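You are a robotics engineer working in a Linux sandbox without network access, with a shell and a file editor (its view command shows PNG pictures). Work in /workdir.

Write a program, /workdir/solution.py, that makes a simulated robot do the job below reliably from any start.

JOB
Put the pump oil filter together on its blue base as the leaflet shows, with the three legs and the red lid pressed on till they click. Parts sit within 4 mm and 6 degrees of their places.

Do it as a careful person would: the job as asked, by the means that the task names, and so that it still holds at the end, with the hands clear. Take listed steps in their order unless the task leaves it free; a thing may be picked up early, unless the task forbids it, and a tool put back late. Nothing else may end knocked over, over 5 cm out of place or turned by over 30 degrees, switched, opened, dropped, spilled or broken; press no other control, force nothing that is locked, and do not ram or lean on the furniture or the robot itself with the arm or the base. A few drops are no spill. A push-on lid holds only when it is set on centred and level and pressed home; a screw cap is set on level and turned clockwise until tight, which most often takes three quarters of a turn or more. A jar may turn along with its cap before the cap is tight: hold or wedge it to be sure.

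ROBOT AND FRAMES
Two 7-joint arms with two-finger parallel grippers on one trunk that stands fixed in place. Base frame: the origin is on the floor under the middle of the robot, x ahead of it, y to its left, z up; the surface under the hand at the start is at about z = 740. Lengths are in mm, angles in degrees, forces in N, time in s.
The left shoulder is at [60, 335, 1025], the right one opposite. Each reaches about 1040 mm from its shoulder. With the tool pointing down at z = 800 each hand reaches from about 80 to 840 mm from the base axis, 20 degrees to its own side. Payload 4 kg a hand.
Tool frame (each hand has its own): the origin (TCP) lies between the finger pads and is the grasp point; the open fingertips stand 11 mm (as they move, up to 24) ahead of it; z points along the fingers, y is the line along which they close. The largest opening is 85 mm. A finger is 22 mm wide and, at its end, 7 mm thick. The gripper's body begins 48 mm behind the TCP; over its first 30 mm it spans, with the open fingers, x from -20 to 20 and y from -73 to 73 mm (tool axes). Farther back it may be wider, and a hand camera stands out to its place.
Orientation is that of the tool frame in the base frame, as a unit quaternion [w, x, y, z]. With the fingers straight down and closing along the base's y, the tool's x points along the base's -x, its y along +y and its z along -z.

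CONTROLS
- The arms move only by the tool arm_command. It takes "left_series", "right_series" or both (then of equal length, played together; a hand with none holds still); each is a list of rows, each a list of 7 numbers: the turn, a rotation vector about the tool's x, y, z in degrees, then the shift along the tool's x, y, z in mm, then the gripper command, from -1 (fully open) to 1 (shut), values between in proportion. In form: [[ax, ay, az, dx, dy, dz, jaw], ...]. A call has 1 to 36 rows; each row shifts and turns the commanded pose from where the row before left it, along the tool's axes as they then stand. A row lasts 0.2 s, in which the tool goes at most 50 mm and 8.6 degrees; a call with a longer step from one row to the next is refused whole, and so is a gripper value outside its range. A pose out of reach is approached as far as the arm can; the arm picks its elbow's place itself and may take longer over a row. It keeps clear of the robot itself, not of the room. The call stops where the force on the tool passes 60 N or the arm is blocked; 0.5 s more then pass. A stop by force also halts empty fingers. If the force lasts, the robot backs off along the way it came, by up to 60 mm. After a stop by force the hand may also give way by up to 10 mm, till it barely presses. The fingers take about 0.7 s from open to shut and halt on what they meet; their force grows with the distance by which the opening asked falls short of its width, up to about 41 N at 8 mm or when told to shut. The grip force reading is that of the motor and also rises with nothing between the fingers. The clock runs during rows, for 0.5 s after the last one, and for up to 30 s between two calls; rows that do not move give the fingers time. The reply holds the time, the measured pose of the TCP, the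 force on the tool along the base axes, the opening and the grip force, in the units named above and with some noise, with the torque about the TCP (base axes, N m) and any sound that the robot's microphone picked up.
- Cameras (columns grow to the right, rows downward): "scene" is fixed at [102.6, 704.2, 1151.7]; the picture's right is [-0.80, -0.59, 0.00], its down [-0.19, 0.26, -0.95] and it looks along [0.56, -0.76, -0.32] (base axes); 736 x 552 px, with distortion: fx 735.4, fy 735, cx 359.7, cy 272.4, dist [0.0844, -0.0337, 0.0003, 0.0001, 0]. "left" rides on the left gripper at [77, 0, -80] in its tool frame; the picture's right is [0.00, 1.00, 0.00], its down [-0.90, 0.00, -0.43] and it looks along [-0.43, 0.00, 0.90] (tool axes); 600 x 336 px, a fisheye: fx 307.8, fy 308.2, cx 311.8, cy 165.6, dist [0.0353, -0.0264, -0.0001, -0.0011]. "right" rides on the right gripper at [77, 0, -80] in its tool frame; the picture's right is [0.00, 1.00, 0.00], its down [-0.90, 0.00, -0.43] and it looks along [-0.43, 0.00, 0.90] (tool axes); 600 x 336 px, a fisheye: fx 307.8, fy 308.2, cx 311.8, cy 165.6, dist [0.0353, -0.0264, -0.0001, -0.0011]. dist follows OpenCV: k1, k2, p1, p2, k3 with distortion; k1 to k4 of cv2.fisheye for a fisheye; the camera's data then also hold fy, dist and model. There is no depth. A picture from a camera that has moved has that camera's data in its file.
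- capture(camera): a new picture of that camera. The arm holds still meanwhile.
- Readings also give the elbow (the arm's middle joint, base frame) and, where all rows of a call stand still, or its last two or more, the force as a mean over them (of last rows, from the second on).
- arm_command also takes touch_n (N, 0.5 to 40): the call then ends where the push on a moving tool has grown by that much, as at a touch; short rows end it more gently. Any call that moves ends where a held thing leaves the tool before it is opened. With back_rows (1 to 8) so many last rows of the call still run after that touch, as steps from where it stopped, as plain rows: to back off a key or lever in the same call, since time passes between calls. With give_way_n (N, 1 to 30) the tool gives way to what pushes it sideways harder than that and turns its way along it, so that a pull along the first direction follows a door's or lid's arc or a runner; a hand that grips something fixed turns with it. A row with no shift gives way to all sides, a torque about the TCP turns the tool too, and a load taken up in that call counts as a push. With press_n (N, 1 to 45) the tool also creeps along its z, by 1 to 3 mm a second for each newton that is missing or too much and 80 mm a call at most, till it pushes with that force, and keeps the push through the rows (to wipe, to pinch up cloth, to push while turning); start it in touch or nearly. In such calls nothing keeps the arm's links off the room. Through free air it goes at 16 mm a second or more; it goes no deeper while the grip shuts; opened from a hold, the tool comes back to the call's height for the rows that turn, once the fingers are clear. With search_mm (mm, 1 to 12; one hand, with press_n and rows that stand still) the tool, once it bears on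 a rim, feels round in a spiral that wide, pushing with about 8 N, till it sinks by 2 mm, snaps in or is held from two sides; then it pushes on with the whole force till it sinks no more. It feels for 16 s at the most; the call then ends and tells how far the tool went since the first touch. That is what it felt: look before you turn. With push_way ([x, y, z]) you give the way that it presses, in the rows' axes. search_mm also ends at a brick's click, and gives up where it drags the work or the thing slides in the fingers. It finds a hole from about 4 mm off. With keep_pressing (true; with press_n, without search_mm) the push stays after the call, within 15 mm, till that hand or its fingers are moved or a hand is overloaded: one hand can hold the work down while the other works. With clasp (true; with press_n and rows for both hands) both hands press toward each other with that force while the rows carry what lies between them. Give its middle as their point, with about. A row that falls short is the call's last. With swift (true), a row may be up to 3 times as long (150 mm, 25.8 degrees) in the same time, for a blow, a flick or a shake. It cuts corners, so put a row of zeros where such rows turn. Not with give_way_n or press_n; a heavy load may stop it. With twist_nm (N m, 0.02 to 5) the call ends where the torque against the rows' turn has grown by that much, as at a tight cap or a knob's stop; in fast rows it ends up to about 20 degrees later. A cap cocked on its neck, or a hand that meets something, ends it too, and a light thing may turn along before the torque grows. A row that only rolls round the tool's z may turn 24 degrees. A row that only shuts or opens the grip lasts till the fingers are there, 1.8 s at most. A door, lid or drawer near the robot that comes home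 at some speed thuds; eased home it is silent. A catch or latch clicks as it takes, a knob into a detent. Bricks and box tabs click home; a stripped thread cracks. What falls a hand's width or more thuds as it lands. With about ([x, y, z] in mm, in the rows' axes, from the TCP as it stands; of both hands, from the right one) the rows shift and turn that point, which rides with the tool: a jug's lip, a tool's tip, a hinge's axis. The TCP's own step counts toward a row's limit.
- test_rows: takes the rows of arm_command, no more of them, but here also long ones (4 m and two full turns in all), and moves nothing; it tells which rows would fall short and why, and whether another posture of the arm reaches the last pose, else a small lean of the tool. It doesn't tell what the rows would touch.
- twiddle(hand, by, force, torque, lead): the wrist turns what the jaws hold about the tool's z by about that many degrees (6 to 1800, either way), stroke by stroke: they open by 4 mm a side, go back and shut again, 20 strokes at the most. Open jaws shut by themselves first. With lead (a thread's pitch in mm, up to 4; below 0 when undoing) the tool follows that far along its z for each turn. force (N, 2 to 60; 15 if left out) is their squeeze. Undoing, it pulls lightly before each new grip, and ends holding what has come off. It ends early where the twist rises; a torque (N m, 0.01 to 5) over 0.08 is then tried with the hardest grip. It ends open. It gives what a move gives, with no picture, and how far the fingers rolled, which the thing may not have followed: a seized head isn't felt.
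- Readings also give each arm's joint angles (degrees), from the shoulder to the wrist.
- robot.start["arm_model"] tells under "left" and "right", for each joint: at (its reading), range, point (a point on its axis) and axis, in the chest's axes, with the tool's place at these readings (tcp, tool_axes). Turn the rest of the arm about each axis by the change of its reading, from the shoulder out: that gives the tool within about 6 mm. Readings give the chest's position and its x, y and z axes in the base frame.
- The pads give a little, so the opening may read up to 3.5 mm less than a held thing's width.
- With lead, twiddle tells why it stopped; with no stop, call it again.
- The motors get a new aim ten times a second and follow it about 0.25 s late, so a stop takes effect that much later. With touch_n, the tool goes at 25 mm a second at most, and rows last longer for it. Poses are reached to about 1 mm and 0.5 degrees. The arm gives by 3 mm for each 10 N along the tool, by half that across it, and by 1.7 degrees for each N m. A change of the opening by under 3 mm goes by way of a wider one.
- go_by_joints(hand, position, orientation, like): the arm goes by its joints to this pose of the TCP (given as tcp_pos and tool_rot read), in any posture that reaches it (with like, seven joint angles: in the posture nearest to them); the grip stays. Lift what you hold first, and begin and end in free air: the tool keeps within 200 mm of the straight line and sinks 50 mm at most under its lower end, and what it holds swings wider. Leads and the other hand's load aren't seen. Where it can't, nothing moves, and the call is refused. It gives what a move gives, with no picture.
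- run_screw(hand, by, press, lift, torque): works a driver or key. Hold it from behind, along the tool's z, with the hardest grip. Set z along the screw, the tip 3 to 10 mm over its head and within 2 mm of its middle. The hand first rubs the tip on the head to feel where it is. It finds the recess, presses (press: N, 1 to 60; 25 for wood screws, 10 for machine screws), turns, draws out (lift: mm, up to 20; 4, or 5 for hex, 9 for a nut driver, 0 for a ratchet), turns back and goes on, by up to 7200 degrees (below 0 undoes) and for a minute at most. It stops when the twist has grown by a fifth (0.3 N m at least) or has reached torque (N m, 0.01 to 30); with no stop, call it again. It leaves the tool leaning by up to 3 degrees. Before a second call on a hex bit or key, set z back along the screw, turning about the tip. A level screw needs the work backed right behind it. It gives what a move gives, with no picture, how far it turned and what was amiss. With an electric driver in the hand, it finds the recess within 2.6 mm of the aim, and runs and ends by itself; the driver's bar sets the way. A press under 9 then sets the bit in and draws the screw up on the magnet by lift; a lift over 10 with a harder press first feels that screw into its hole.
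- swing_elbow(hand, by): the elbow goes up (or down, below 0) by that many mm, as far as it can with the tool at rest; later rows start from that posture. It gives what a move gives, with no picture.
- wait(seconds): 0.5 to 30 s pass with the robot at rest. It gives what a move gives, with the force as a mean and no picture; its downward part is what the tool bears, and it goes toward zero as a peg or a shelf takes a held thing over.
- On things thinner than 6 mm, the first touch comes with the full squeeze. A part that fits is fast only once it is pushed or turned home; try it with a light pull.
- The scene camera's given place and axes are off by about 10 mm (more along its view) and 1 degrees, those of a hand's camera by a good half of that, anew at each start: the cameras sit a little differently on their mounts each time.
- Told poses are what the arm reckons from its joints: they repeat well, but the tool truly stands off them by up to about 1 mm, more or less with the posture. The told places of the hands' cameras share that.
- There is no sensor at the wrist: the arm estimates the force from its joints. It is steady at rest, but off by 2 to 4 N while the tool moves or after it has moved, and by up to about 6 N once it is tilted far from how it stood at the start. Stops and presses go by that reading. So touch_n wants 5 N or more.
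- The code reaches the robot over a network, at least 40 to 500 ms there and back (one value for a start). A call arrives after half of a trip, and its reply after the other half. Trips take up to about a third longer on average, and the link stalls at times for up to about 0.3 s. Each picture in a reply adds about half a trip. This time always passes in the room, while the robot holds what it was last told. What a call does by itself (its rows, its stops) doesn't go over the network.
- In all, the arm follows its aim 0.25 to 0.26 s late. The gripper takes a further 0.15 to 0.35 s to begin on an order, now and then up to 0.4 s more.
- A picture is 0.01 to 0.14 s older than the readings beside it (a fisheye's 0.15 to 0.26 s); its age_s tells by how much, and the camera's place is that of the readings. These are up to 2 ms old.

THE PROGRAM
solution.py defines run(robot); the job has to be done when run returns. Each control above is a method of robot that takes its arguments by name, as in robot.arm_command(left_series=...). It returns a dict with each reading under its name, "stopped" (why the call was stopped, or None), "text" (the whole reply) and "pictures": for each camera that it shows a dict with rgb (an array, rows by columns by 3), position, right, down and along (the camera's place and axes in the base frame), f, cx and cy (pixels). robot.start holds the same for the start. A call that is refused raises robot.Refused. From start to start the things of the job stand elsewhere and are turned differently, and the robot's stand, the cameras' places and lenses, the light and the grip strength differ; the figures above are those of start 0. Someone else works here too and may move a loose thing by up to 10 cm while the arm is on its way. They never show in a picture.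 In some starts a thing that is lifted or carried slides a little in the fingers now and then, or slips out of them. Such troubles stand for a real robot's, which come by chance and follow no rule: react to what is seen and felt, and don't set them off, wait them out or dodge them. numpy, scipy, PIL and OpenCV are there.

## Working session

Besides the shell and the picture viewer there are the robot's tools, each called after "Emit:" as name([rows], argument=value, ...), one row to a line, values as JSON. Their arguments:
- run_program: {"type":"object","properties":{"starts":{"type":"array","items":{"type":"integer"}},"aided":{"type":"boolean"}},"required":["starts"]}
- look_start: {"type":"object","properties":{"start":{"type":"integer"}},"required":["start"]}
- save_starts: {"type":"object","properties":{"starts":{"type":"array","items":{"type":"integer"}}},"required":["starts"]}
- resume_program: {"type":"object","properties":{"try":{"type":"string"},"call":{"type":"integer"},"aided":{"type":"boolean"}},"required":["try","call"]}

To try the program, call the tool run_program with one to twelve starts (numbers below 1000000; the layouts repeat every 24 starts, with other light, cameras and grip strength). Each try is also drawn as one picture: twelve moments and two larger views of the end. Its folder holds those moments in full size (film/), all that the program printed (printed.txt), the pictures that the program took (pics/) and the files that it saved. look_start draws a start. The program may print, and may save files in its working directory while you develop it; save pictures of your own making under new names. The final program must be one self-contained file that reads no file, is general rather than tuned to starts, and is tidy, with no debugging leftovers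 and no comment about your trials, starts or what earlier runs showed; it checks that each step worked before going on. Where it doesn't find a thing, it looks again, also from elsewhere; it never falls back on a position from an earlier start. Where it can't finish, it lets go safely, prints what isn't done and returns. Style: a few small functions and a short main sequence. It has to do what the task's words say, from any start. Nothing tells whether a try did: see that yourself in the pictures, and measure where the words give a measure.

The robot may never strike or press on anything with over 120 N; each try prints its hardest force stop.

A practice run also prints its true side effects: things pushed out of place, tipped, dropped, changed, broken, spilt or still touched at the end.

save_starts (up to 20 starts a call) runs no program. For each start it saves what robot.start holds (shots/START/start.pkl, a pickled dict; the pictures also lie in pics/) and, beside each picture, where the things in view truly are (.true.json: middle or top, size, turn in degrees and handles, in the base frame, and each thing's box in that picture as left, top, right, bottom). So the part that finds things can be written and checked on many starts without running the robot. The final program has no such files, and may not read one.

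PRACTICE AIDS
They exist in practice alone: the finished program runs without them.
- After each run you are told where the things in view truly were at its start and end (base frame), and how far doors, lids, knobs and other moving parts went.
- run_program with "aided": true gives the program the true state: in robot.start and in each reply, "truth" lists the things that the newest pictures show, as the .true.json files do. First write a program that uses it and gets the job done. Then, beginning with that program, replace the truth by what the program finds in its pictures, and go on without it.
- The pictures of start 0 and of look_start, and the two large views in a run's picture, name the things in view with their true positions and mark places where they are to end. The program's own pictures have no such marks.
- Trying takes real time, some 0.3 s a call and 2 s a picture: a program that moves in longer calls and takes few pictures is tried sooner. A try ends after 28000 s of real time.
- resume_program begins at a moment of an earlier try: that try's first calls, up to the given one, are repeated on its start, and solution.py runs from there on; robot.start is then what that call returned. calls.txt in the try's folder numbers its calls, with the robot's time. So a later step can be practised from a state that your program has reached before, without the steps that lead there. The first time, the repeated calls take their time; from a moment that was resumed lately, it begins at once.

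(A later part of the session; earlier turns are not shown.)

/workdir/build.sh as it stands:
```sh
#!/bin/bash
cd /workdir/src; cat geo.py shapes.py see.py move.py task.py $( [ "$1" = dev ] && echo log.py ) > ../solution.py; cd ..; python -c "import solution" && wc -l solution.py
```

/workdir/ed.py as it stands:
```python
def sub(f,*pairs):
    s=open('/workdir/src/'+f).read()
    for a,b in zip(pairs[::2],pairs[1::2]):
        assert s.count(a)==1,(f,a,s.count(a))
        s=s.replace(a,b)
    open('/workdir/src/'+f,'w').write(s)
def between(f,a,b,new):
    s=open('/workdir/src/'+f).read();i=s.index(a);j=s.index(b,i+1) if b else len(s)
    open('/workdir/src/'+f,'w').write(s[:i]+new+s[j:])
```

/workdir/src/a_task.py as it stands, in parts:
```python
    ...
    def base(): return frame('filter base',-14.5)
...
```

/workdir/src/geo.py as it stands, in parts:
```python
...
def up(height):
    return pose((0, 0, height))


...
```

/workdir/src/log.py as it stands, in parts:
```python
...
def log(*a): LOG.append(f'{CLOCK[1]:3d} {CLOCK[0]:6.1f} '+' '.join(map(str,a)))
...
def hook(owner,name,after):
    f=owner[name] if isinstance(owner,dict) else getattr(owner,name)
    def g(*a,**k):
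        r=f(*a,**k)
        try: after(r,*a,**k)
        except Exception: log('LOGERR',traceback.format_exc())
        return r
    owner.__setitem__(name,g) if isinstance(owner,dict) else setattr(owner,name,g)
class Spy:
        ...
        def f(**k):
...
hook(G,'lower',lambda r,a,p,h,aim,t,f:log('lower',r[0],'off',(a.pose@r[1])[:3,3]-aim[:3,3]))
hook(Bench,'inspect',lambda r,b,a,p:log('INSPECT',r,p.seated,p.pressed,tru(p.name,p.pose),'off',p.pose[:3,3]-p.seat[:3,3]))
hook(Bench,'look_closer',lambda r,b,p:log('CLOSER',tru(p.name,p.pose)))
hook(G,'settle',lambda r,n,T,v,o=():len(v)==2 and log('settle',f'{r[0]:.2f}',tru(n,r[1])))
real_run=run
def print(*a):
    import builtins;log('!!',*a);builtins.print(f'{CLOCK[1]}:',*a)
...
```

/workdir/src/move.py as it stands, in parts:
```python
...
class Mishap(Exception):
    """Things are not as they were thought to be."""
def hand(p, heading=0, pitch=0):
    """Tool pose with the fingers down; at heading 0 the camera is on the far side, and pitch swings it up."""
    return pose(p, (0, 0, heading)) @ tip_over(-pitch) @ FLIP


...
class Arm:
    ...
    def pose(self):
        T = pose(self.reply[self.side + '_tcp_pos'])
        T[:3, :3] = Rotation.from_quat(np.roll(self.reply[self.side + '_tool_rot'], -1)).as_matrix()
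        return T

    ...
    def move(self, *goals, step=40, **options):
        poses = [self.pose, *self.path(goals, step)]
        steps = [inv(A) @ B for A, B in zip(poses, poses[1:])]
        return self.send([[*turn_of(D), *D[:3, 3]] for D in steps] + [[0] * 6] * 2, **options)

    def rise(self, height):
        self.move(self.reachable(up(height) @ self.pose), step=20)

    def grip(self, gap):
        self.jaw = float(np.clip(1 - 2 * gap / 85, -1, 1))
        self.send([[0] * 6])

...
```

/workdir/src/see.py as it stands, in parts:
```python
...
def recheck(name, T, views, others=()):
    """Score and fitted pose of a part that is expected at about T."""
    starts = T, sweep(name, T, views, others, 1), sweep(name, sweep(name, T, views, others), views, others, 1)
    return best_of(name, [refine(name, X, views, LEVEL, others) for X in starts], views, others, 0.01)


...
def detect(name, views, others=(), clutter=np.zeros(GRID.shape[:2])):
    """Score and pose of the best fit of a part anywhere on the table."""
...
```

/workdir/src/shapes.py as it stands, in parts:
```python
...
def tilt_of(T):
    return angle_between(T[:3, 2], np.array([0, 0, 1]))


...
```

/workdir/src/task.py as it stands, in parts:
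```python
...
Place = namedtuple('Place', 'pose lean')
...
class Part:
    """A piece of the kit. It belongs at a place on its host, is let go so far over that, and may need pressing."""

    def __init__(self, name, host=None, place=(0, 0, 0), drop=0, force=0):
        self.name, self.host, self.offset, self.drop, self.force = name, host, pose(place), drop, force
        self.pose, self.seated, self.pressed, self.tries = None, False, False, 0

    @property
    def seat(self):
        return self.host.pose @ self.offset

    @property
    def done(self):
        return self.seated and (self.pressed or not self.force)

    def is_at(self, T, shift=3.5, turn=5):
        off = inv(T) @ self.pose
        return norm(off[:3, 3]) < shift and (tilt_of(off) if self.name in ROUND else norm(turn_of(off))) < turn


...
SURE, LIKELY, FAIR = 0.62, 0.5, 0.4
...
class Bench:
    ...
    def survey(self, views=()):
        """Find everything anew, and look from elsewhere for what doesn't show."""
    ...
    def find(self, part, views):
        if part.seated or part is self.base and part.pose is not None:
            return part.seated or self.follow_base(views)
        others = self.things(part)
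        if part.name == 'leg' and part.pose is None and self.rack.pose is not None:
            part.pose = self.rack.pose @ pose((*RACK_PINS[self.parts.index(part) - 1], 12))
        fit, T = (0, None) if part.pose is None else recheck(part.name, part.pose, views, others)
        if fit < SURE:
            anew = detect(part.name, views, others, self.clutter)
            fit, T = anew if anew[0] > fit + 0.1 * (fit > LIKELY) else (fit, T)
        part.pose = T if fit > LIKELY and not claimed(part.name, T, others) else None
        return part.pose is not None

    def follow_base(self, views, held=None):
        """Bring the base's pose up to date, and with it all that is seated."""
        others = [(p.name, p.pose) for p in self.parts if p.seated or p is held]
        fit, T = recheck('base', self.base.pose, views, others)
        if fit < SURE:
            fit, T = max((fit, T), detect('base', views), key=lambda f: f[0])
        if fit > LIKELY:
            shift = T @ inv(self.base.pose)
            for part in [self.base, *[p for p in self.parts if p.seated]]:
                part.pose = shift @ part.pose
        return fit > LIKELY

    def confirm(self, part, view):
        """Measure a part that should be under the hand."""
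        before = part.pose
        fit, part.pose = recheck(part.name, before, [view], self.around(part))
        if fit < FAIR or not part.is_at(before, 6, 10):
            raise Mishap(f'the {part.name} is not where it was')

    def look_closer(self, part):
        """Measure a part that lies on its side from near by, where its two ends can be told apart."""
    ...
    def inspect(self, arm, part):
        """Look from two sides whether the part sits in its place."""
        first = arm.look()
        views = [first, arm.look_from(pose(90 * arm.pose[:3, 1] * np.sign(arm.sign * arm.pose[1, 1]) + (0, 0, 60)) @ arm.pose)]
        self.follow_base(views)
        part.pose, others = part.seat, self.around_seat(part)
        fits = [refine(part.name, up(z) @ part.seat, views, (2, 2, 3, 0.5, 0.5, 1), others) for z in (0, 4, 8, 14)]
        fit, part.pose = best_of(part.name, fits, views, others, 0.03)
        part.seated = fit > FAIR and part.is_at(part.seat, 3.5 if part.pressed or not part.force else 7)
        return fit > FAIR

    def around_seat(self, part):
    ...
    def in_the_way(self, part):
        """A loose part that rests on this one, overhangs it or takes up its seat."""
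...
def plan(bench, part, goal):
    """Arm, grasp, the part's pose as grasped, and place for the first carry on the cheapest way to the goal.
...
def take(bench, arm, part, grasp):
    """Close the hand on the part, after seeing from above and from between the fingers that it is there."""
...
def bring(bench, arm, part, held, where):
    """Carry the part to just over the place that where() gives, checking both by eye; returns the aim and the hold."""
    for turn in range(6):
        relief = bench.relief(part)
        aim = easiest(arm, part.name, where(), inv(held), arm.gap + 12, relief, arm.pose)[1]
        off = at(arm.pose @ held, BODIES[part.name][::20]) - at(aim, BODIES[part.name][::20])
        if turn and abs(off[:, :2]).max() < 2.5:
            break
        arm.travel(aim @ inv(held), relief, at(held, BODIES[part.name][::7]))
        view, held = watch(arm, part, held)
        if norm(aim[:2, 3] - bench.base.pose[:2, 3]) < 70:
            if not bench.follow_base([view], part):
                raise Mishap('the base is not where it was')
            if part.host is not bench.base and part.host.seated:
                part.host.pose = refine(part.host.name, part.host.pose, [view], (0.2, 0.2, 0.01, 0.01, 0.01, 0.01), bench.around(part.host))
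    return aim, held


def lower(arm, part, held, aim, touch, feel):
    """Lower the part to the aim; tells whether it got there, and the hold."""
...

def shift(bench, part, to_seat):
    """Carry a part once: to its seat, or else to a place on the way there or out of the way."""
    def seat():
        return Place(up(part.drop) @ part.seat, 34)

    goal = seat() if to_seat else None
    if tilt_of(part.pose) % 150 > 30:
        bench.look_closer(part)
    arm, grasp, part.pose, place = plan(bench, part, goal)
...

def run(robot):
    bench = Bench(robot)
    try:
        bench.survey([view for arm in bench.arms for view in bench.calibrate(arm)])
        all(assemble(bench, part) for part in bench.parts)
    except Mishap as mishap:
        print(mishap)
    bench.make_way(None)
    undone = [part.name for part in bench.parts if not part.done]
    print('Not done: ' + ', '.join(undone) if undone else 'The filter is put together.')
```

```bash
cd /workdir && cat > e.py <<'E'
from ed import *
sub('task.py',
'''    def is_at(self, T''','''    @property
    def lies(self):
        return 4 < tilt_of(self.pose) < 176

    def is_at(self, T''',
"anew[0] > fit + 0.1 * (fit > LIKELY)","anew[0] > fit + 0.2 * (fit > LIKELY)",
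'''        others = [(p.name, p.pose) for p in self.parts if p.seated or p is held]
        fit, T = recheck('base', self.base.pose, views, others)
        if fit < SURE:
            fit, T = max((fit, T), detect('base', views), key=lambda f: f[0])
        if fit > LIKELY:
            shift = T @ inv(self.base.pose)
''','''        mark = next((p for p in self.parts if p.seated and p.name == 'bracket'), self.base)
        others = [(p.name, p.pose) for p in self.parts if p.seated and p is not mark or p is held]
        fit, T = recheck(mark.name, mark.pose, views, others)
        if fit < LIKELY:
            mark, (fit, T) = self.base, detect('base', views, others)
        if fit > LIKELY:
            shift = T @ inv(mark.pose)
''',
'''        """Measure a part that should be under the hand."""
        before = part.pose
''','''        """Measure a part that should be under the hand; a lying leg, which shows only from above, is taken on trust."""
        before = part.pose
        if part.name == 'leg' and part.lies:
            return
''',
'''        part.seated = fit > FAIR and part.is_at(part.seat, 3.5 if part.pressed or not part.force else 7)
        return fit > FAIR
''','''        seen = fit > FAIR and part.pose[2, 3] > part.seat[2, 3] - 4
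        part.seated = seen and part.is_at(part.seat, 3.5 if part.pressed or not part.force else 7)
        part.pose = part.pose if seen else None
''',
'''    """Carry the part to just over the place that where() gives, checking both by eye; returns the aim and the hold."""''',
'''    """Carry the part to just over the place that where() gives, checking both by eye; returns the aim and the hold.

    There is no aim if the base has gone."""''',
'''                raise Mishap('the base is not where it was')
''','''                return None, held
''')
between('task.py','def shift(','def run(','''def put(bench, arm, part, held, where, touch=True):
    """Get the held part to the place that where() gives; tells whether that worked, and the hold."""
    for attempt in range(3):
        aim, held = bring(bench, arm, part, held, where)
        if aim is None:
            break
        there, held = lower(arm, part, held, aim, touch, attempt > 0)
        if there:
            return True, held
    return False, held


def shift(bench, part, to_seat):
    """Carry a part once: to its seat, or else to a place on the way there or out of the way."""
    def seat():
        return Place(up(part.drop) @ part.seat, 34)

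    if part.lies:
        bench.look_closer(part)
    goal = seat() if to_seat else None
    arm, grasp, part.pose, place = plan(bench, part, goal)
    start, home = Place(part.pose, 54), place is goal
    part.tries += 1
    try:
        held, there, arm.clicked = take(bench, arm, part, grasp), part.seated, False
        if not there:
            there, held = put(bench, arm, part, held, seat if home else lambda: place, not (home and part.drop))
        if not there:
            put(bench, arm, part, held, lambda: start)
            raise Mishap(f'the {part.name} did not go into its place')
        if home and part.force:
            if not arm.clicked:
                arm.move(up(-20) @ arm.pose, step=2, touch_n=part.force)
            part.pressed = arm.clicked or part.seated
        part.pose = arm.pose @ held
    finally:
        arm.grip(max(grasp.width + 12, arm.gap))
        arm.rise(70)
        if home and norm((arm.pose @ inv(grasp.tool) - part.seat)[:2, 3]) < 40:
            bench.inspect(arm, part)


def assemble(bench, part):
    """Get one part seated, through whatever goes amiss on the way."""
    for _ in range(12):
        try:
            if any(p.pose is None for p in (part, bench.base, bench.rack)):
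                raise Mishap(f'the {part.name} has to be looked for')
            other = None if part.seated else bench.in_the_way(part)
            shift(bench, other or part, other is None)
        except Mishap as mishap:
            print(mishap)
            bench.survey()
        if part.done:
            return True
    return False


''')
sub('log.py',"'off',p.pose[:3,3]-p.seat[:3,3]))","'off',p.pose is not None and p.pose[:3,3]-p.seat[:3,3]))",
"hook(G,'settle',lambda r,n,T,v,o=():len(v)==2 and","hook(G,'settle',lambda r,n,T,v,o=():'look_closer' in [x.name for x in traceback.extract_stack()] and")
E
python e.py; ./build.sh dev; cat > R <<'E'
#!/bin/bash
# summary of a batch
for d in runs/$1_start*; do echo "$d: $(grep -h '!!' $d/log.txt | sed -E 's/^ *([0-9]+) +[0-9.]+ !! /\1 /' | tr '\n' ';' | cut -c1-300)"; done
E
chmod +x R
```

```text
1138 solution.py
```

Emit:
run_program(starts=[2,5,6,7,9,15,11,12,13,16,17,18], aided=true)

```text
start 2: the program ran to its end; ended at 395 s after 191 calls; force stops 0; side effects: none; picture: runs/014_start2/film.png
truly, at the start (base frame, mm): filter base middle [660.0, 28.0, 753.0], turned -99.0 degrees; catch beaker middle [583.0, 364.0, 779.0], turned -68.0 degrees; cup bracket middle [541.0, 211.0, 744.0], turned 167.0 degrees; filter cup middle [432.0, -257.0, 783.0], turned -41.0 degrees; brass strainer middle [714.0, -127.0, 745.0], turned -167.0 degrees; paper cartridge middle [501.0, -131.0, 766.0], turned 143.0 degrees; spreader disc middle [384.0, 75.0, 745.0], turned 1.0 degrees; oil funnel middle [507.0, 157.0, 768.0], turned 153.0 degrees; stand leg middle [731.0, 330.0, 813.0], turned 90.0 degrees; stand leg middle [731.0, 285.0, 813.0], turned 90.0 degrees; stand leg middle [731.0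, 240.0, 813.0], turned 90.0 degrees; filter lid middle [791.0, -213.0, 754.0], turned 35.0 degrees; tall rotor middle [576.0, -400.0, 752.0], turned -90.0 degrees; short rotor middle [676.0, -400.0, 748.0], turned -90.0 degrees; filter leaflet middle [880.0, 128.0, 873.0], turned -95.0 degrees; tall stator middle [526.0, -500.0, 752.0], turned -90.0 degrees
truly, at the end (base frame, mm): filter base middle [660.0, 28.0, 753.0], turned -99.0 degrees; catch beaker middle [418.0, 337.0, 768.0], turned -30.0 degrees; cup bracket middle [541.0, 211.0, 744.0], turned 167.0 degrees; filter cup middle [432.0, -257.0, 783.0], turned -41.0 degrees; brass strainer middle [714.0, -127.0, 745.0], turned -167.0 degrees; paper cartridge middle [501.0, -131.0, 766.0], turned 143.0 degrees; spreader disc middle [384.0, 75.0, 745.0], turned 1.0 degrees; oil funnel middle [507.0, 157.0, 768.0], turned 153.0 degrees; stand leg middle [731.0, 330.0, 813.0], turned 90.0 degrees; stand leg middle [731.0, 285.0, 813.0], turned 90.0 degrees; stand leg middle [625.0, 329.0, 801.0], turned 94.0 degrees; filter lid middle [791.0, -213.0, 754.0], turned 35.0 degrees; tall stator middle [526.0, -500.0, 752.0], turned -90.0 degrees; tall rotor middle [576.0, -400.0, 752.0], turned -90.0 degrees; short stator middle [626.0, -500.0, 748.0], turned -90.0 degrees; end cover middle [521.0, -660.0, 749.0], turned -90.0 degrees
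191: Not done: beaker, leg, leg, leg, bracket, cup, strainer, cartridge, spreader, lid, funnel

start 5: the program ran to its end; ended at 620 s after 266 calls; force stops 0; side effects: none; picture: runs/014_start5/film.png
truly, at the start (base frame, mm): filter base middle [705.0, 33.0, 753.0], turned -14.0 degrees; catch beaker middle [719.0, 310.0, 779.0], turned 107.0 degrees; cup bracket middle [445.0, 60.0, 744.0], turned -41.0 degrees; filter cup middle [685.0, -150.0, 783.0], turned -127.0 degrees; brass strainer middle [690.0, 218.0, 745.0], turned 74.0 degrees; paper cartridge middle [579.0, -124.0, 766.0], turned -119.0 degrees; spreader disc middle [705.0, -285.0, 745.0], turned -172.0 degrees; oil funnel middle [571.0, 347.0, 768.0], turned 52.0 degrees; stand leg middle [781.0, 330.0, 813.0], turned 90.0 degrees; stand leg middle [781.0, 285.0, 813.0], turned 90.0 degrees; stand leg middle [781.0, 240.0, 813.0], turned 90.0 degrees; filter lid middle [587.0, -241.0, 754.0], turned -156.0 degrees; tall rotor middle [626.0, -400.0, 752.0], turned -90.0 degrees; short rotor middle [726.0, -400.0, 748.0], turned -90.0 degrees; tall stator middle [576.0, -500.0, 752.0], turned -90.0 degrees; short stator middle [676.0, -500.0, 748.0], turned -90.0 degrees
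truly, at the end (base frame, mm): filter base middle [705.0, 33.0, 753.0], turned -14.0 degrees; catch beaker middle [702.0, 19.0, 790.0], turned 107.0 degrees; cup bracket middle [706.0, 36.0, 861.0], turned -14.0 degrees; filter cup middle [703.0, 20.0, 886.0], turned -114.0 degrees; brass strainer middle [702.0, 20.0, 852.0], turned 71.0 degrees; paper cartridge middle [704.0, 19.0, 883.0], turned -112.0 degrees; spreader disc middle [703.0, 20.0, 914.0], turned -96.0 degrees; oil funnel middle [703.0, 19.0, 957.0], turned 44.0 degrees; stand leg middle [641.0, 6.0, 812.0], turned 79.0 degrees; stand leg middle [716.0, 79.0, 812.0], turned 91.0 degrees; stand leg middle [750.0, -20.0, 812.0], turned 48.0 degrees; filter lid middle [703.0, 20.0, 934.0], turned -89.0 degrees; tall stator middle [576.0, -500.0, 752.0], turned -90.0 degrees; tall rotor middle [626.0, -400.0, 752.0], turned -90.0 degrees; end cover middle [571.0, -660.0, 749.0], turned -90.0 degrees; short stator middle [676.0, -500.0, 748.0], turned -90.0 degrees
49: the beaker has to be looked for
147: the cup is not where it was
266: The filter is put together.

start 6: the program ran to its end; ended at 541 s after 258 calls; force stops 0; side effects: none; picture: runs/014_start6/film.png
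truly, at the start (base frame, mm): filter base middle [669.0, -43.0, 753.0], turned -20.0 degrees; catch beaker middle [666.0, 396.0, 779.0], turned -151.0 degrees; cup bracket middle [522.0, 139.0, 744.0], turned 80.0 degrees; filter cup middle [651.0, -205.0, 783.0], turned 57.0 degrees; brass strainer middle [515.0, -77.0, 745.0], turned -21.0 degrees; paper cartridge middle [502.0, 13.0, 766.0], turned -169.0 degrees; spreader disc middle [501.0, -157.0, 745.0], turned -157.0 degrees; oil funnel middle [475.0, 120.0, 768.0], turned -23.0 degrees; stand leg middle [731.0, 280.0, 813.0], turned 90.0 degrees; stand leg middle [731.0, 235.0, 813.0], turned 90.0 degrees; stand leg middle [731.0, 190.0, 813.0], turned 90.0 degrees; filter lid middle [418.0, -59.0, 754.0], turned 92.0 degrees; tall rotor middle [576.0, -450.0, 752.0], turned -90.0 degrees; short rotor middle [676.0, -450.0, 748.0], turned -90.0 degrees; tall stator middle [526.0, -550.0, 752.0], turned -90.0 degrees; short stator middle [626.0, -550.0, 748.0], turned -90.0 degrees
truly, at the end (base frame, mm): filter base middle [669.0, -43.0, 753.0], turned -20.0 degrees; catch beaker middle [665.0, -57.0, 790.0], turned 161.0 degrees; cup bracket middle [670.0, -41.0, 861.0], turned -20.0 degrees; filter cup middle [665.0, -58.0, 886.0], turned 57.0 degrees; paper cartridge middle [666.0, -59.0, 883.0], turned 144.0 degrees; oil funnel middle [666.0, -58.0, 957.0], turned -21.0 degrees; stand leg middle [603.0, -63.0, 812.0], turned 80.0 degrees; stand leg middle [685.0, 1.0, 812.0], turned 115.0 degrees; stand leg middle [708.0, -101.0, 812.0], turned 50.0 degrees; filter lid middle [665.0, -58.0, 934.0], turned 103.0 degrees; tall stator middle [526.0, -550.0, 752.0], turned -90.0 degrees; tall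 rotor middle [576.0, -450.0, 752.0], turned -90.0 degrees; short stator middle [626.0, -550.0, 748.0], turned -90.0 degrees; short rotor middle [676.0, -450.0, 748.0], turned -90.0 degrees; end cover middle [521.0, -710.0, 749.0], turned -90.0 degrees
135: the cup is not where it was
258: The filter is put together.

start 7: the program ran to its end; ended at 562 s after 271 calls; force stops 0; side effects: none; picture: runs/014_start7/film.png
truly, at the start (base frame, mm): filter base middle [437.0, -11.0, 753.0], turned 89.0 degrees; catch beaker middle [674.0, 282.0, 779.0], turned -12.0 degrees; cup bracket middle [440.0, 206.0, 744.0], turned 83.0 degrees; filter cup middle [664.0, -290.0, 783.0], turned 180.0 degrees; brass strainer middle [635.0, -189.0, 745.0], turned -38.0 degrees; paper cartridge middle [665.0, 29.0, 766.0], turned 169.0 degrees; spreader disc middle [652.0, 161.0, 745.0], turned -49.0 degrees; oil funnel middle [577.0, 286.0, 768.0], turned 102.0 degrees; stand leg middle [731.0, 330.0, 813.0], turned 90.0 degrees; stand leg middle [731.0, 285.0, 813.0], turned 90.0 degrees; stand leg middle [731.0, 240.0, 813.0], turned 90.0 degrees; filter lid middle [580.0, -66.0, 754.0], turned 137.0 degrees; tall rotor middle [576.0, -400.0, 752.0], turned -90.0 degrees; short rotor middle [676.0, -400.0, 748.0], turned -90.0 degrees; tall stator middle [526.0, -500.0, 752.0], turned -90.0 degrees; short stator middle [626.0, -500.0, 748.0], turned -90.0 degrees
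truly, at the end (base frame, mm): filter base middle [437.0, -12.0, 753.0], turned 89.0 degrees; catch beaker middle [452.0, -12.0, 790.0], turned -24.0 degrees; cup bracket middle [435.0, -11.0, 861.0], turned 89.0 degrees; filter cup middle [454.0, -12.0, 886.0], turned -168.0 degrees; brass strainer middle [455.0, -12.0, 852.0], turned -11.0 degrees; paper cartridge middle [454.0, -13.0, 883.0], turned 179.0 degrees; spreader disc middle [454.0, -13.0, 914.0], turned -55.0 degrees; oil funnel middle [455.0, -13.0, 957.0], turned 91.0 degrees; stand leg middle [477.0, -69.0, 812.0], turned 70.0 degrees; stand leg middle [390.0, -10.0, 812.0], turned 103.0 degrees; stand leg middle [480.0, 43.0, 812.0], turned 92.0 degrees; filter lid middle [454.0, -12.0, 934.0], turned 128.0 degrees; tall stator middle [526.0, -500.0, 752.0], turned -90.0 degrees; tall rotor middle [576.0, -400.0, 752.0], turned -90.0 degrees; short stator middle [626.0, -500.0, 748.0], turned -90.0 degrees; end cover middle [521.0, -660.0, 749.0], turned -90.0 degrees
129: the cup slipped out
238: the funnel slipped out
271: The filter is put together.

start 9: the program ran to its end; ended at 486 s after 230 calls; force stops 0; side effects: none; picture: runs/014_start9/film.png
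truly, at the start (base frame, mm): filter base middle [665.0, -118.0, 753.0], turned 9.0 degrees; catch beaker middle [631.0, 284.0, 779.0], turned -17.0 degrees; cup bracket middle [594.0, 60.0, 744.0], turned -99.0 degrees; filter cup middle [440.0, -263.0, 783.0], turned 147.0 degrees; brass strainer middle [429.0, 30.0, 745.0], turned -91.0 degrees; paper cartridge middle [765.0, -288.0, 766.0], turned -39.0 degrees; spreader disc middle [510.0, -132.0, 745.0], turned 0.0 degrees; oil funnel middle [660.0, 66.0, 768.0], turned -161.0 degrees; stand leg middle [731.0, 280.0, 813.0], turned 90.0 degrees; stand leg middle [731.0, 235.0, 813.0], turned 90.0 degrees; stand leg middle [731.0, 190.0, 813.0], turned 90.0 degrees; filter lid middle [615.0, -336.0, 754.0], turned -169.0 degrees; tall rotor middle [576.0, -450.0, 752.0], turned -90.0 degrees; short rotor middle [676.0, -450.0, 748.0], turned -90.0 degrees; tall stator middle [526.0, -550.0, 752.0], turned -90.0 degrees; short stator middle [626.0, -550.0, 748.0], turned -90.0 degrees
truly, at the end (base frame, mm): filter base middle [665.0, -118.0, 753.0], turned 9.0 degrees; catch beaker middle [668.0, -134.0, 790.0], turned -34.0 degrees; cup bracket middle [665.0, -115.0, 861.0], turned 9.0 degrees; filter cup middle [668.0, -131.0, 886.0], turned 135.0 degrees; brass strainer middle [668.0, -131.0, 852.0], turned -109.0 degrees; paper cartridge middle [669.0, -130.0, 883.0], turned -40.0 degrees; spreader disc middle [668.0, -130.0, 914.0], turned -3.0 degrees; oil funnel middle [668.0, -130.0, 957.0], turned -153.0 degrees; stand leg middle [616.0, -168.0, 812.0], turned 85.0 degrees; stand leg middle [658.0, -72.0, 812.0], turned 29.0 degrees; stand leg middle [727.0, -150.0, 812.0], turned 40.0 degrees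; filter lid middle [668.0, -131.0, 934.0], turned -178.0 degrees; tall stator middle [526.0, -550.0, 752.0], turned -90.0 degrees; tall rotor middle [576.0, -450.0, 752.0], turned -90.0 degrees; short stator middle [626.0, -550.0, 748.0], turned -90.0 degrees; short rotor middle [676.0, -450.0, 748.0], turned -90.0 degrees
230: The filter is put together.

start 15: the program ran to its end; ended at 482 s after 233 calls; force stops 0; side effects: none; picture: runs/014_start15/film.png
truly, at the start (base frame, mm): filter base middle [690.0, -47.0, 753.0], turned 0.0 degrees; catch beaker middle [633.0, 261.0, 779.0], turned -169.0 degrees; cup bracket middle [475.0, 98.0, 744.0], turned 179.0 degrees; filter cup middle [686.0, -278.0, 783.0], turned 85.0 degrees; brass strainer middle [511.0, -141.0, 745.0], turned -5.0 degrees; paper cartridge middle [645.0, -178.0, 766.0], turned 124.0 degrees; spreader disc middle [411.0, -58.0, 745.0], turned -144.0 degrees; oil funnel middle [474.0, 77.0, 777.0], turned 142.0 degrees; stand leg middle [731.0, 280.0, 813.0], turned 90.0 degrees; stand leg middle [731.0, 235.0, 813.0], turned 90.0 degrees; stand leg middle [731.0, 190.0, 813.0], turned 90.0 degrees; filter lid middle [549.0, -276.0, 754.0], turned 64.0 degrees; tall rotor middle [576.0, -450.0, 752.0], turned -90.0 degrees; short rotor middle [676.0, -450.0, 748.0], turned -90.0 degrees; filter leaflet middle [878.0, -6.0, 873.0], turned -90.0 degrees; tall stator middle [526.0, -550.0, 752.0], turned -90.0 degrees
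truly, at the end (base frame, mm): filter base middle [691.0, -47.0, 753.0], turned 0.0 degrees; catch beaker middle [691.0, -62.0, 790.0], turned -147.0 degrees; cup bracket middle [691.0, -43.0, 861.0], turned 0.0 degrees; filter cup middle [692.0, -61.0, 886.0], turned 81.0 degrees; brass strainer middle [692.0, -60.0, 852.0], turned -54.0 degrees; paper cartridge middle [692.0, -60.0, 883.0], turned 122.0 degrees; spreader disc middle [693.0, -61.0, 914.0], turned -79.0 degrees; oil funnel middle [693.0, -61.0, 957.0], turned 145.0 degrees; stand leg middle [634.0, -87.0, 812.0], turned 70.0 degrees; stand leg middle [691.0, 0.0, 812.0], turned 55.0 degrees; stand leg middle [746.0, -88.0, 812.0], turned 70.0 degrees; filter lid middle [692.0, -61.0, 934.0], turned 66.0 degrees; tall stator middle [526.0, -550.0, 752.0], turned -90.0 degrees; tall rotor middle [576.0, -450.0, 752.0], turned -90.0 degrees; short stator middle [626.0, -550.0, 748.0], turned -90.0 degrees; short rotor middle [676.0, -450.0, 748.0], turned -90.0 degrees
233: The filter is put together.

start 11: the program ran to its end; ended at 519 s after 239 calls; force stops 0; side effects: none; picture: runs/014_start11/film.png
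truly, at the start (base frame, mm): filter base middle [675.0, 36.0, 753.0], turned -91.0 degrees; catch beaker middle [497.0, -33.0, 779.0], turned 127.0 degrees; cup bracket middle [613.0, 213.0, 744.0], turned -75.0 degrees; filter cup middle [695.0, -109.0, 783.0], turned -110.0 degrees; brass strainer middle [589.0, -147.0, 745.0], turned -110.0 degrees; paper cartridge middle [808.0, -186.0, 766.0], turned 53.0 degrees; spreader disc middle [360.0, -210.0, 745.0], turned 149.0 degrees; oil funnel middle [725.0, 424.0, 768.0], turned -7.0 degrees; stand leg middle [731.0, 330.0, 813.0], turned 90.0 degrees; stand leg middle [731.0, 285.0, 813.0], turned 90.0 degrees; stand leg middle [731.0, 240.0, 813.0], turned 90.0 degrees; filter lid middle [485.0, -136.0, 754.0], turned 113.0 degrees; tall rotor middle [576.0, -400.0, 752.0], turned -90.0 degrees; short rotor middle [676.0, -400.0, 748.0], turned -90.0 degrees; tall stator middle [526.0, -500.0, 752.0], turned -90.0 degrees; filter leaflet middle [871.0, 98.0, 873.0], turned -90.0 degrees
truly, at the end (base frame, mm): filter base middle [675.0, 36.0, 753.0], turned -91.0 degrees; catch beaker middle [661.0, 35.0, 790.0], turned 128.0 degrees; cup bracket middle [679.0, 35.0, 861.0], turned -91.0 degrees; filter cup middle [662.0, 35.0, 886.0], turned -116.0 degrees; brass strainer middle [662.0, 35.0, 852.0], turned -99.0 degrees; paper cartridge middle [663.0, 35.0, 883.0], turned 63.0 degrees; spreader disc middle [663.0, 35.0, 914.0], turned 162.0 degrees; oil funnel middle [663.0, 35.0, 957.0], turned -39.0 degrees; stand leg middle [635.0, 92.0, 812.0], turned 79.0 degrees; stand leg middle [722.0, 35.0, 812.0], turned 45.0 degrees; stand leg middle [633.0, -20.0, 812.0], turned 95.0 degrees; filter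 lid middle [662.0, 35.0, 934.0], turned 111.0 degrees; tall stator middle [526.0, -500.0, 752.0], turned -90.0 degrees; tall rotor middle [576.0, -400.0, 752.0], turned -90.0 degrees; short stator middle [626.0, -500.0, 748.0], turned -90.0 degrees; end cover middle [521.0, -660.0, 749.0], turned -90.0 degrees
122: the cup is not where it was
239: The filter is put together.

start 12: the program ran to its end; ended at 609 s after 270 calls; force stops 0; side effects: none; picture: runs/014_start12/film.png
truly, at the start (base frame, mm): filter base middle [654.0, 66.0, 753.0], turned -15.0 degrees; catch beaker middle [803.0, 385.0, 779.0], turned 21.0 degrees; cup bracket middle [417.0, 38.0, 744.0], turned -173.0 degrees; filter cup middle [675.0, -160.0, 783.0], turned 8.0 degrees; brass strainer middle [491.0, -75.0, 745.0], turned -59.0 degrees; paper cartridge middle [585.0, -90.0, 766.0], turned -18.0 degrees; spreader disc middle [392.0, -200.0, 745.0], turned 62.0 degrees; oil funnel middle [477.0, 177.0, 768.0], turned 173.0 degrees; stand leg middle [731.0, 330.0, 813.0], turned 90.0 degrees; stand leg middle [731.0, 285.0, 813.0], turned 90.0 degrees; stand leg middle [731.0, 240.0, 813.0], turned 90.0 degrees; filter lid middle [661.0, -267.0, 754.0], turned 5.0 degrees; tall rotor middle [576.0, -400.0, 752.0], turned -90.0 degrees; short rotor middle [676.0, -400.0, 748.0], turned -90.0 degrees; tall stator middle [526.0, -500.0, 752.0], turned -90.0 degrees; short stator middle [626.0, -500.0, 748.0], turned -90.0 degrees
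truly, at the end (base frame, mm): filter base middle [654.0, 66.0, 753.0], turned -15.0 degrees; catch beaker middle [650.0, 52.0, 790.0], turned 13.0 degrees; cup bracket middle [465.0, 30.0, 744.0], turned -180.0 degrees; filter cup middle [675.0, -160.0, 783.0], turned 8.0 degrees; brass strainer middle [491.0, -75.0, 745.0], turned -59.0 degrees; paper cartridge middle [584.0, -93.0, 766.0], turned -19.0 degrees; spreader disc middle [392.0, -200.0, 745.0], turned 62.0 degrees; oil funnel middle [477.0, 177.0, 768.0], turned 173.0 degrees; stand leg middle [543.0, 285.0, 748.0], turned 30.0 degrees; stand leg middle [666.0, 111.0, 812.0], turned 93.0 degrees; stand leg middle [698.0, 12.0, 812.0], turned 55.0 degrees; filter lid middle [661.0, -267.0, 754.0], turned 5.0 degrees; tall stator middle [526.0, -500.0, 752.0], turned -90.0 degrees; tall rotor middle [576.0, -400.0, 752.0], turned -90.0 degrees; short stator middle [626.0, -500.0, 748.0], turned -90.0 degrees; end cover middle [521.0, -660.0, 749.0], turned -90.0 degrees
38: the beaker is not where it was
120: the leg has to be looked for
270: Not done: leg, bracket, cup, strainer, cartridge, spreader, lid, funnel

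start 13: the program ran to its end; ended at 573 s after 263 calls; force stops 0; side effects: none; picture: runs/014_start13/film.png
truly, at the start (base frame, mm): filter base middle [496.0, 129.0, 753.0], turned 166.0 degrees; catch beaker middle [648.0, 353.0, 779.0], turned 28.0 degrees; cup bracket middle [491.0, 348.0, 744.0], turned -35.0 degrees; filter cup middle [679.0, -107.0, 783.0], turned -4.0 degrees; brass strainer middle [701.0, 133.0, 745.0], turned -1.0 degrees; paper cartridge middle [500.0, -29.0, 766.0], turned -14.0 degrees; spreader disc middle [572.0, -231.0, 745.0], turned -138.0 degrees; oil funnel middle [634.0, 10.0, 768.0], turned 77.0 degrees; stand leg middle [731.0, 380.0, 813.0], turned 90.0 degrees; stand leg middle [731.0, 335.0, 813.0], turned 90.0 degrees; stand leg middle [731.0, 290.0, 813.0], turned 90.0 degrees; filter lid middle [564.0, -145.0, 754.0], turned 3.0 degrees; tall rotor middle [576.0, -350.0, 752.0], turned -90.0 degrees; short rotor middle [676.0, -350.0, 748.0], turned -90.0 degrees; tall stator middle [526.0, -450.0, 752.0], turned -90.0 degrees; short stator middle [626.0, -450.0, 748.0], turned -90.0 degrees
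truly, at the end (base frame, mm): filter base middle [496.0, 129.0, 753.0], turned 165.0 degrees; catch beaker middle [501.0, 143.0, 790.0], turned 27.0 degrees; cup bracket middle [496.0, 125.0, 861.0], turned 165.0 degrees; filter cup middle [501.0, 143.0, 886.0], turned 8.0 degrees; brass strainer middle [500.0, 143.0, 852.0], turned 13.0 degrees; paper cartridge middle [502.0, 143.0, 883.0], turned 16.0 degrees; spreader disc middle [502.0, 143.0, 914.0], turned -136.0 degrees; oil funnel middle [502.0, 142.0, 957.0], turned 72.0 degrees; stand leg middle [561.0, 154.0, 812.0], turned 85.0 degrees; stand leg middle [484.0, 83.0, 812.0], turned 87.0 degrees; stand leg middle [452.0, 183.0, 812.0], turned 90.0 degrees; filter lid middle [501.0, 143.0, 934.0], turned 9.0 degrees; tall stator middle [526.0, -450.0, 752.0], turned -90.0 degrees; tall rotor middle [576.0, -350.0, 752.0], turned -90.0 degrees; end cover middle [521.0, -610.0, 749.0], turned -90.0 degrees; short stator middle [626.0, -450.0, 748.0], turned -90.0 degrees
158: the cartridge slipped out
178: the cartridge is not where it was
263: The filter is put together.

start 16: the program ran to its end; ended at 549 s after 227 calls; force stops 0; side effects: none; picture: runs/014_start16/film.png
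truly, at the start (base frame, mm): filter base middle [649.0, -96.0, 753.0], turned 5.0 degrees; catch beaker middle [593.0, 271.0, 779.0], turned 73.0 degrees; cup bracket middle [470.0, 42.0, 744.0], turned 89.0 degrees; filter cup middle [726.0, -335.0, 783.0], turned 153.0 degrees; brass strainer middle [426.0, -128.0, 745.0], turned -59.0 degrees; paper cartridge middle [365.0, -255.0, 766.0], turned -126.0 degrees; spreader disc middle [638.0, -257.0, 745.0], turned -27.0 degrees; oil funnel middle [621.0, 116.0, 768.0], turned 136.0 degrees; stand leg middle [731.0, 230.0, 813.0], turned 90.0 degrees; stand leg middle [731.0, 185.0, 813.0], turned 90.0 degrees; stand leg middle [731.0, 140.0, 813.0], turned 90.0 degrees; filter lid middle [526.0, -256.0, 754.0], turned -179.0 degrees; tall rotor middle [576.0, -500.0, 752.0], turned -90.0 degrees; tall stator middle [526.0, -600.0, 752.0], turned -90.0 degrees; short rotor middle [676.0, -500.0, 748.0], turned -90.0 degrees; short stator middle [626.0, -600.0, 748.0], turned -90.0 degrees
truly, at the end (base frame, mm): filter base middle [649.0, -96.0, 753.0], turned 5.0 degrees; catch beaker middle [651.0, -112.0, 790.0], turned 60.0 degrees; cup bracket middle [650.0, -93.0, 861.0], turned 5.0 degrees; filter cup middle [652.0, -111.0, 886.0], turned 157.0 degrees; brass strainer middle [652.0, -111.0, 852.0], turned -55.0 degrees; paper cartridge middle [653.0, -110.0, 883.0], turned -136.0 degrees; spreader disc middle [653.0, -111.0, 914.0], turned -30.0 degrees; oil funnel middle [653.0, -110.0, 957.0], turned 131.0 degrees; stand leg middle [597.0, -142.0, 812.0], turned 90.0 degrees; stand leg middle [645.0, -50.0, 812.0], turned 47.0 degrees; stand leg middle [708.0, -133.0, 812.0], turned 59.0 degrees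; filter lid middle [652.0, -111.0, 934.0], turned -178.0 degrees; tall rotor middle [576.0, -500.0, 752.0], turned -90.0 degrees; tall stator middle [526.0, -600.0, 752.0], turned -90.0 degrees; short stator middle [626.0, -600.0, 748.0], turned -90.0 degrees; short rotor middle [676.0, -500.0, 748.0], turned -90.0 degrees
101: the bracket is not where it was
227: The filter is put together.

start 17: the program ran to its end; ended at 592 s after 275 calls; force stops 0; side effects: none; picture: runs/014_start17/film.png
truly, at the start (base frame, mm): filter base middle [601.0, 27.0, 753.0], turned 180.0 degrees; catch beaker middle [724.0, 390.0, 779.0], turned -128.0 degrees; cup bracket middle [577.0, 191.0, 744.0], turned 167.0 degrees; filter cup middle [664.0, -118.0, 783.0], turned -84.0 degrees; brass strainer middle [616.0, -268.0, 745.0], turned 133.0 degrees; paper cartridge middle [433.0, -272.0, 766.0], turned 19.0 degrees; spreader disc middle [699.0, -247.0, 745.0], turned 56.0 degrees; oil funnel middle [440.0, 143.0, 768.0], turned -122.0 degrees; stand leg middle [731.0, 280.0, 813.0], turned 90.0 degrees; stand leg middle [731.0, 235.0, 813.0], turned 90.0 degrees; stand leg middle [731.0, 190.0, 813.0], turned 90.0 degrees; filter lid middle [433.0, -77.0, 754.0], turned -151.0 degrees; tall rotor middle [576.0, -450.0, 752.0], turned -90.0 degrees; short rotor middle [676.0, -450.0, 748.0], turned -90.0 degrees; tall stator middle [526.0, -550.0, 752.0], turned -90.0 degrees
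truly, at the end (base frame, mm): filter base middle [601.0, 27.0, 753.0], turned 180.0 degrees; catch beaker middle [602.0, 41.0, 790.0], turned -138.0 degrees; cup bracket middle [577.0, 191.0, 744.0], turned 167.0 degrees; filter cup middle [619.0, 328.0, 783.0], turned -48.0 degrees; brass strainer middle [616.0, -268.0, 745.0], turned 133.0 degrees; paper cartridge middle [433.0, -272.0, 766.0], turned 19.0 degrees; spreader disc middle [699.0, -247.0, 745.0], turned 56.0 degrees; oil funnel middle [440.0, 143.0, 768.0], turned -122.0 degrees; stand leg middle [418.0, 280.0, 748.0], turned -30.0 degrees; stand leg middle [601.0, -20.0, 812.0], turned 87.0 degrees; stand leg middle [545.0, 68.0, 812.0], turned 100.0 degrees; filter lid middle [433.0, -77.0, 754.0], turned -151.0 degrees; tall stator middle [526.0, -550.0, 752.0], turned -90.0 degrees; tall rotor middle [576.0, -450.0, 752.0], turned -90.0 degrees; short stator middle [626.0, -550.0, 748.0], turned -90.0 degrees; short rotor middle [676.0, -450.0, 748.0], turned -90.0 degrees
98: the leg has to be looked for
175: the leg has to be looked for
275: Not done: leg, bracket, cup, strainer, cartridge, spreader, lid, funnel

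start 18: the program ran to its end; ended at 541 s after 262 calls; force stops 0; side effects: none; picture: runs/014_start18/film.png
truly, at the start (base frame, mm): filter base middle [643.0, -12.0, 753.0], turned -109.0 degrees; catch beaker middle [468.0, 274.0, 779.0], turned -55.0 degrees; cup bracket middle [403.0, 117.0, 744.0], turned 147.0 degrees; filter cup middle [450.0, -39.0, 783.0], turned -95.0 degrees; brass strainer middle [600.0, -357.0, 745.0], turned 124.0 degrees; paper cartridge middle [627.0, -237.0, 766.0], turned 82.0 degrees; spreader disc middle [728.0, -225.0, 745.0], turned -143.0 degrees; oil funnel middle [440.0, 187.0, 757.0], turned 148.0 degrees; stand leg middle [731.0, 280.0, 813.0], turned 90.0 degrees; stand leg middle [731.0, 235.0, 813.0], turned 90.0 degrees; stand leg middle [731.0, 190.0, 813.0], turned 90.0 degrees; filter lid middle [474.0, -222.0, 754.0], turned 9.0 degrees; tall rotor middle [576.0, -450.0, 752.0], turned -90.0 degrees; short rotor middle [676.0, -450.0, 748.0], turned -90.0 degrees; tall stator middle [526.0, -550.0, 752.0], turned -90.0 degrees
truly, at the end (base frame, mm): filter base middle [643.0, -12.0, 753.0], turned -109.0 degrees; catch beaker middle [630.0, -8.0, 790.0], turned -63.0 degrees; cup bracket middle [646.0, -13.0, 861.0], turned -109.0 degrees; filter cup middle [630.0, -7.0, 886.0], turned -88.0 degrees; brass strainer middle [630.0, -7.0, 852.0], turned 128.0 degrees; paper cartridge middle [630.0, -8.0, 883.0], turned 80.0 degrees; spreader disc middle [630.0, -9.0, 914.0], turned -124.0 degrees; oil funnel middle [630.0, -7.0, 957.0], turned 71.0 degrees; stand leg middle [622.0, 54.0, 812.0], turned 85.0 degrees; stand leg middle [687.0, -27.0, 812.0], turned 40.0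 degrees; stand leg middle [586.0, -52.0, 812.0], turned 102.0 degrees; filter lid middle [630.0, -7.0, 934.0], turned 27.0 degrees; tall stator middle [526.0, -550.0, 752.0], turned -90.0 degrees; tall rotor middle [576.0, -450.0, 752.0], turned -90.0 degrees; short stator middle [626.0, -550.0, 748.0], turned -90.0 degrees; short rotor middle [676.0, -450.0, 748.0], turned -90.0 degrees
194: the spreader slipped out
262: The filter is put together.
```

```bash
cd /workdir; ./L 014_start2 17 70 | grep -v "rack@" | cut -c1-120 | head -32; echo; ./L 014_start12 106 150 a | grep -v "overview\|park\|swing\|rack@" | cut -c1-130 | head -30; echo;  ./L 014_start17 84 125 a | grep -v "overview\|park\|swing\|rack@" | cut -c1-130| head -26
```

```text
32 MOUNT True [ 66.8 6.2 -74.4] [-0.26, -0.12, 0.3]
32 detect 0.84 base@[645.3 28.6 740. ] t0.0 ERR[-0.4 -1.7 0. ] t0
32 detect 0.69 beaker@[584.8 363.5 818.3] t180.0 ERR[ 1.8 -0.5 0. ] t0
32 detect 0.61 leg@[732. 329.7 751. ] t0.0 ERR[ 1. -0.3 -1. ] t0
32 detect 0.77 bracket@[545.8 227. 740. ] t0.0 ERR[ 0.7 -1.4 -0. ] t0
32 detect 0.80 cup@[ 432.9 -257. 740. ] t0.0 ERR[ 0.9 -0. 0. ] t0
32 detect 0.82 strainer@[ 714.3 -126.8 740. ] t0.0 ERR[0.2 0.2 0. ] t0
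32 detect 0.73 cartridge@[ 501.5 -131.9 740. ] t0.0 ERR[ 0.5 -0.9 0. ] t0
32 detect 0.86 spreader@[383.7 73.4 740. ] t0.0 ERR[-0.3 -1.6 0. ] t0
32 detect 0.78 lid@[ 791.1 -212.7 740. ] t0.0 ERR[0.1 0.3 0. ] t0
32 detect 0.83 funnel@[506.3 155.9 740. ] t0.0 ERR[-0.7 -1.1 -0. ] t0
32 == PLAN beaker left grasp [-13.8 0. 45.3] lean 44 head -56 to [397. 302.6 767.7] t90
39 recheck 0.61 beaker@[580.7 365.9 818.3] t180.0 ERR[-2.3 1.9 0. ] t0 moved [-3.1 3.2 0. ]
43 in_fingers 0.58 beaker@[397.4 303.5 789.9] t90.3 ERR[ 1. -0.6 1.7] t90 moved [0.1 0.2 0.1]
45 lower True off [ 0.5 0. -4.1]
47 == PLAN leg left grasp [-3.3 0. 89.3] lean 8 head 23 to [626. 328. 740.] t0
56 in_fingers 0.97 leg@[626. 328.3 763. ] t0.4 ERR[ 0.3 -1. -0. ] t0 moved [ 0.1 -0.2 0.1]
58 lower True off [ 0.3 -0.3 -0. ]
60 == PLAN leg left grasp [-3.3 0. 89.3] lean 8 head 0 to [626. 328. 740.] t0
69 in_fingers 0.96 leg@[626.3 328. 762.2] t0.2 ERR[ 0.1 -0.1 0.2] t0 moved [-0.1 -0. 0.1]

106 l take.grip 1 [730.4 331.5 840.7] F [-0.4 0.8 2. ] gap 15.6 q [ -5 62 -16 44 15 76 -14] 
107 l bring.travel 35 [589.5 40.3 880.2] F [ 1.6 -0.2 1.2] gap 15.6 q [ 21 49 -18 63 14 69 -37] 
108 in_fingers 0.67 leg@[585.9 40.7 765.2] t2.1 ERR[ -2.1 0.5 -23.8] t0 moved [ -2.6 0.1 -26.3]
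109 l bring.travel 6 [588.9 40.9 907.5] F [-0.4 -0.2 -2. ] gap 15.6 q [ 21 46 -18 64 15 70 -37] 
110 in_fingers 0.80 leg@[584.2 40.9 791.1] t3.0 ERR[ -2.9 -0.1 -22.9] t2 moved [-5.2 0.2 -1.4]
111 l bring.travel 7 [587.7 40.4 908.8] F [ 0.7 -0.2 0.6] gap 15.6 q [ 21 44 -19 69 17 65 -40] 
112 in_fingers 0.77 leg@[589.6 40.3 792.3] t0.2 ERR[ -1.5 0.4 -22.7] t5 moved [ 0. 0. -0.]
113 l put.lower 4 [587.3 41.2 902.3] F [-0.2 0.4 1. ] gap 15.6 q [ 21 45 -18 69 17 64 -41] 
114 l put.lower 16 {'touch_n': 8} [588. 40.8 862.9] F [ 0.3 -0.2 0.3] gap 15.6 q [ 21 47 -18 72 18 59 -41] 
114 lower True off [ 0.4 0.2 -4.6]
115 l assemble.shift 13 {'touch_n': 25} [592.1 39.7 859.9] F [ 0.2 2. 24. ] gap 15.6 q [ 21 47 -17 72 18 58 -42] 
116 l shift.grip 1 [592.1 39.7 859.9] F [ 0.2 -1. 0.6] gap 28.8 q [ 21 47 -17 72 18 58 -41] 
117 l shift.rise 6 [588.5 41. 913.4] F [1.2 0.6 0.3] gap 28.8 q [ 21 44 -18 68 16 66 -39] 
119 l inspect.look_from 5 [589.5 130.8 972.6] F [1.3 0.7 1.6] gap 28.8 q [ 11 36 -19 72 14 70 -30] 
120 INSPECT None False False None off False
120 !! the leg has to be looked for
134 recheck 0.17 leg@[740.9 314.2 752. ] t0.0 ERR[ 74.9 203.2 1. ] t0 moved [ 9. -16.5 0. ]
134 detect 0.69 leg@[679. -89.5 748. ] t90.0 ERR[-1.1 -1.4 1. ] t90
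134 recheck 0.77 cartridge@[584.3 -93.3 740. ] t0.0 ERR[ 0.3 -0.2 0. ] t0 moved [-0.9 -2.8 0. ]
135 r look_closer.travel 13 [594.7 -66.1 845.5] F [ 1.1 -0.5 0. ] gap 85.2 q [ 11 53 -33 68 29 66 -54] 
137 r look_closer.travel 14 [ 608.2 -101. 880.1] F [1.2 0.9 1.4] gap 85.2 q [ 2 56 -49 65 40 75 13] 
138 settle 0.57 leg@[677.1 -87.3 748. ] t90.0 ERR[-3.3 -0.1 1. ] t90
138 settle 0.60 leg@[563.9 -54.1 749.1] t90.2 ERR[-0.2 3.2 1.8] t90
138 CLOSER leg@[563.9 -54.1 749.1] t90.2 ERR[-0.2 3.2 1.8] t90
138 == PLAN leg left grasp [-17.9 0. 81.1] lean 6 head -17 to [514.7 339.2 748. ] t90
141 l take.travel 23 [641. -77.4 878.2] F [0.2 0.8 0.9] gap 28.1 q [ 31 63 -18 35 19 79 -25] 
143 l shift.take 4 [642.1 -78.4 811.5] F [1.2 0.3 1.2] gap 28.1 q [ 31 66 -17 41 19 69 -26] 
144 l shift.take 12 {'touch_n': 8} [641.1 -77.5 766.6] F [0. 0.4 2.1] gap 28.1 q [ 30 68 -17 45 19 63 -27] 
146 l take.grip 1 [641.2 -77.7 766.9] F [-0.4 0. 1.7] gap 15.6 q [ 30 68 -17 45 19 63 -27] 
147 l bring.travel 35 [556.2 269.4 788.1] F [ 1.3 -0.2 0.6] gap 15.6 q [-17 47 -33 98 29 40 31] 

84 l shift.take 12 {'touch_n': 8} [730.4 280.3 839.9] F [ 0.1 -0.4 0.4] gap 28.3 q [ 6 61 7 44 -6 75 -2] 
86 l take.grip 1 [730.5 280.3 840.2] F [-0.2 -0.8 0.8] gap 16.0 q [ 6 61 7 44 -6 75 -2] 
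87 l bring.travel 20 [657.8 67.9 880.2] F [-0.4 0.6 -0.2] gap 16.0 q [ 26 56 7 48 -6 77 -22] 
88 in_fingers 0.73 leg@[650.5 67.9 770.8] t5.1 ERR[ -2.8 -0.1 -21.2] t0 moved [ -6.4 -0.1 -21.2]
89 l bring.travel 10 [653.6 66.7 901.3] F [-0.7 0.2 -0.5] gap 16.0 q [ 29 50 10 56 -6 70 -22] 
90 in_fingers 0.79 leg@[656.1 66.4 791.8] t0.2 ERR[ 0.1 -0.4 -21.2] t5 moved [-0. 0. 0.]
91 l put.lower 4 [654.4 67.8 895.4] F [ 0.1 -0.5 -0.1] gap 16.0 q [ 29 50 9 57 -6 69 -22] 
92 l put.lower 16 {'touch_n': 8} [653.4 67.8 855.9] F [-1. -0.6 -0.4] gap 16.0 q [ 29 52 9 60 -6 63 -22] 
92 lower True off [-0.4 0.3 -4.6]
93 l assemble.shift 13 {'touch_n': 25} [657.3 66.9 854.9] F [-2.6 1.5 22.2] gap 16.0 q [ 29 52 9 60 -6 63 -23] 
94 l shift.grip 1 [657.3 66.6 855. ] F [ 0.1 -1.4 0.4] gap 28.3 q [ 29 52 9 60 -6 63 -23] 
95 l shift.rise 6 [654. 67.7 905.7] F [ 0.3 -0.5 0. ] gap 28.3 q [ 29 50 9 56 -5 70 -23] 
97 l inspect.look_from 5 [652. 157.7 965.7] F [-0.6 -0.2 -0.3] gap 28.3 q [ 21 42 9 60 -5 74 -15] 
98 INSPECT None False False None off False
98 !! the leg has to be looked for
112 recheck 0.16 leg@[732.6 275.5 752. ] t0.0 ERR[ 10.6 208.5 16. ] t97 moved [ 1.6 -5. 0. ]
112 detect 0.67 leg@[661.6 71.3 760.1] t96.4 ERR[0.2 1.2 4.4] t97
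115 l look_closer.travel 21 [697.1 98.8 837.8] F [ 0.9 -0.9 0. ] gap 85.1 q [19 63 -3 40 3 77 36] 
117 l look_closer.travel 14 [681.1 59.6 825.1] F [-0.8 0.6 -0.7] gap 85.1 q [ 26 63 9 43 -8 75 -33] 
118 settle 0.64 leg@[661.2 71.5 762.5] t96.5 ERR[-0.1 1.7 6.6] t97
118 settle 0.59 leg@[768.8 65.9 760.1] t96.4 ERR[-13.9 1.6 4.4] t97
118 CLOSER leg@[661.2 71.5 762.5] t96.5 ERR[-0.1 1.7 6.6] t97
118 == PLAN leg left grasp [-20.8 0. 61.5] lean 24 head -3 to [392.8 230.8 748. ] t90
119 l take.travel 9 [724.9 68.6 836.2] F [ 0.8 -0.7 -0.5] gap 28.3 q [ 30 52 11 70 0 36 -23] 
121 l shift.take 3 [724.2 67.5 821. ] F [-0.3 -1.1 0.2] gap 28.3 q [ 31 53 11 71 0 35 -23] 
122 l shift.take 12 {'touch_n': 8} [725.2 68.3 776.5] F [-0.4 -0.1 0.8] gap 28.3 q [ 30 57 11 72 0 30 -23] 
```

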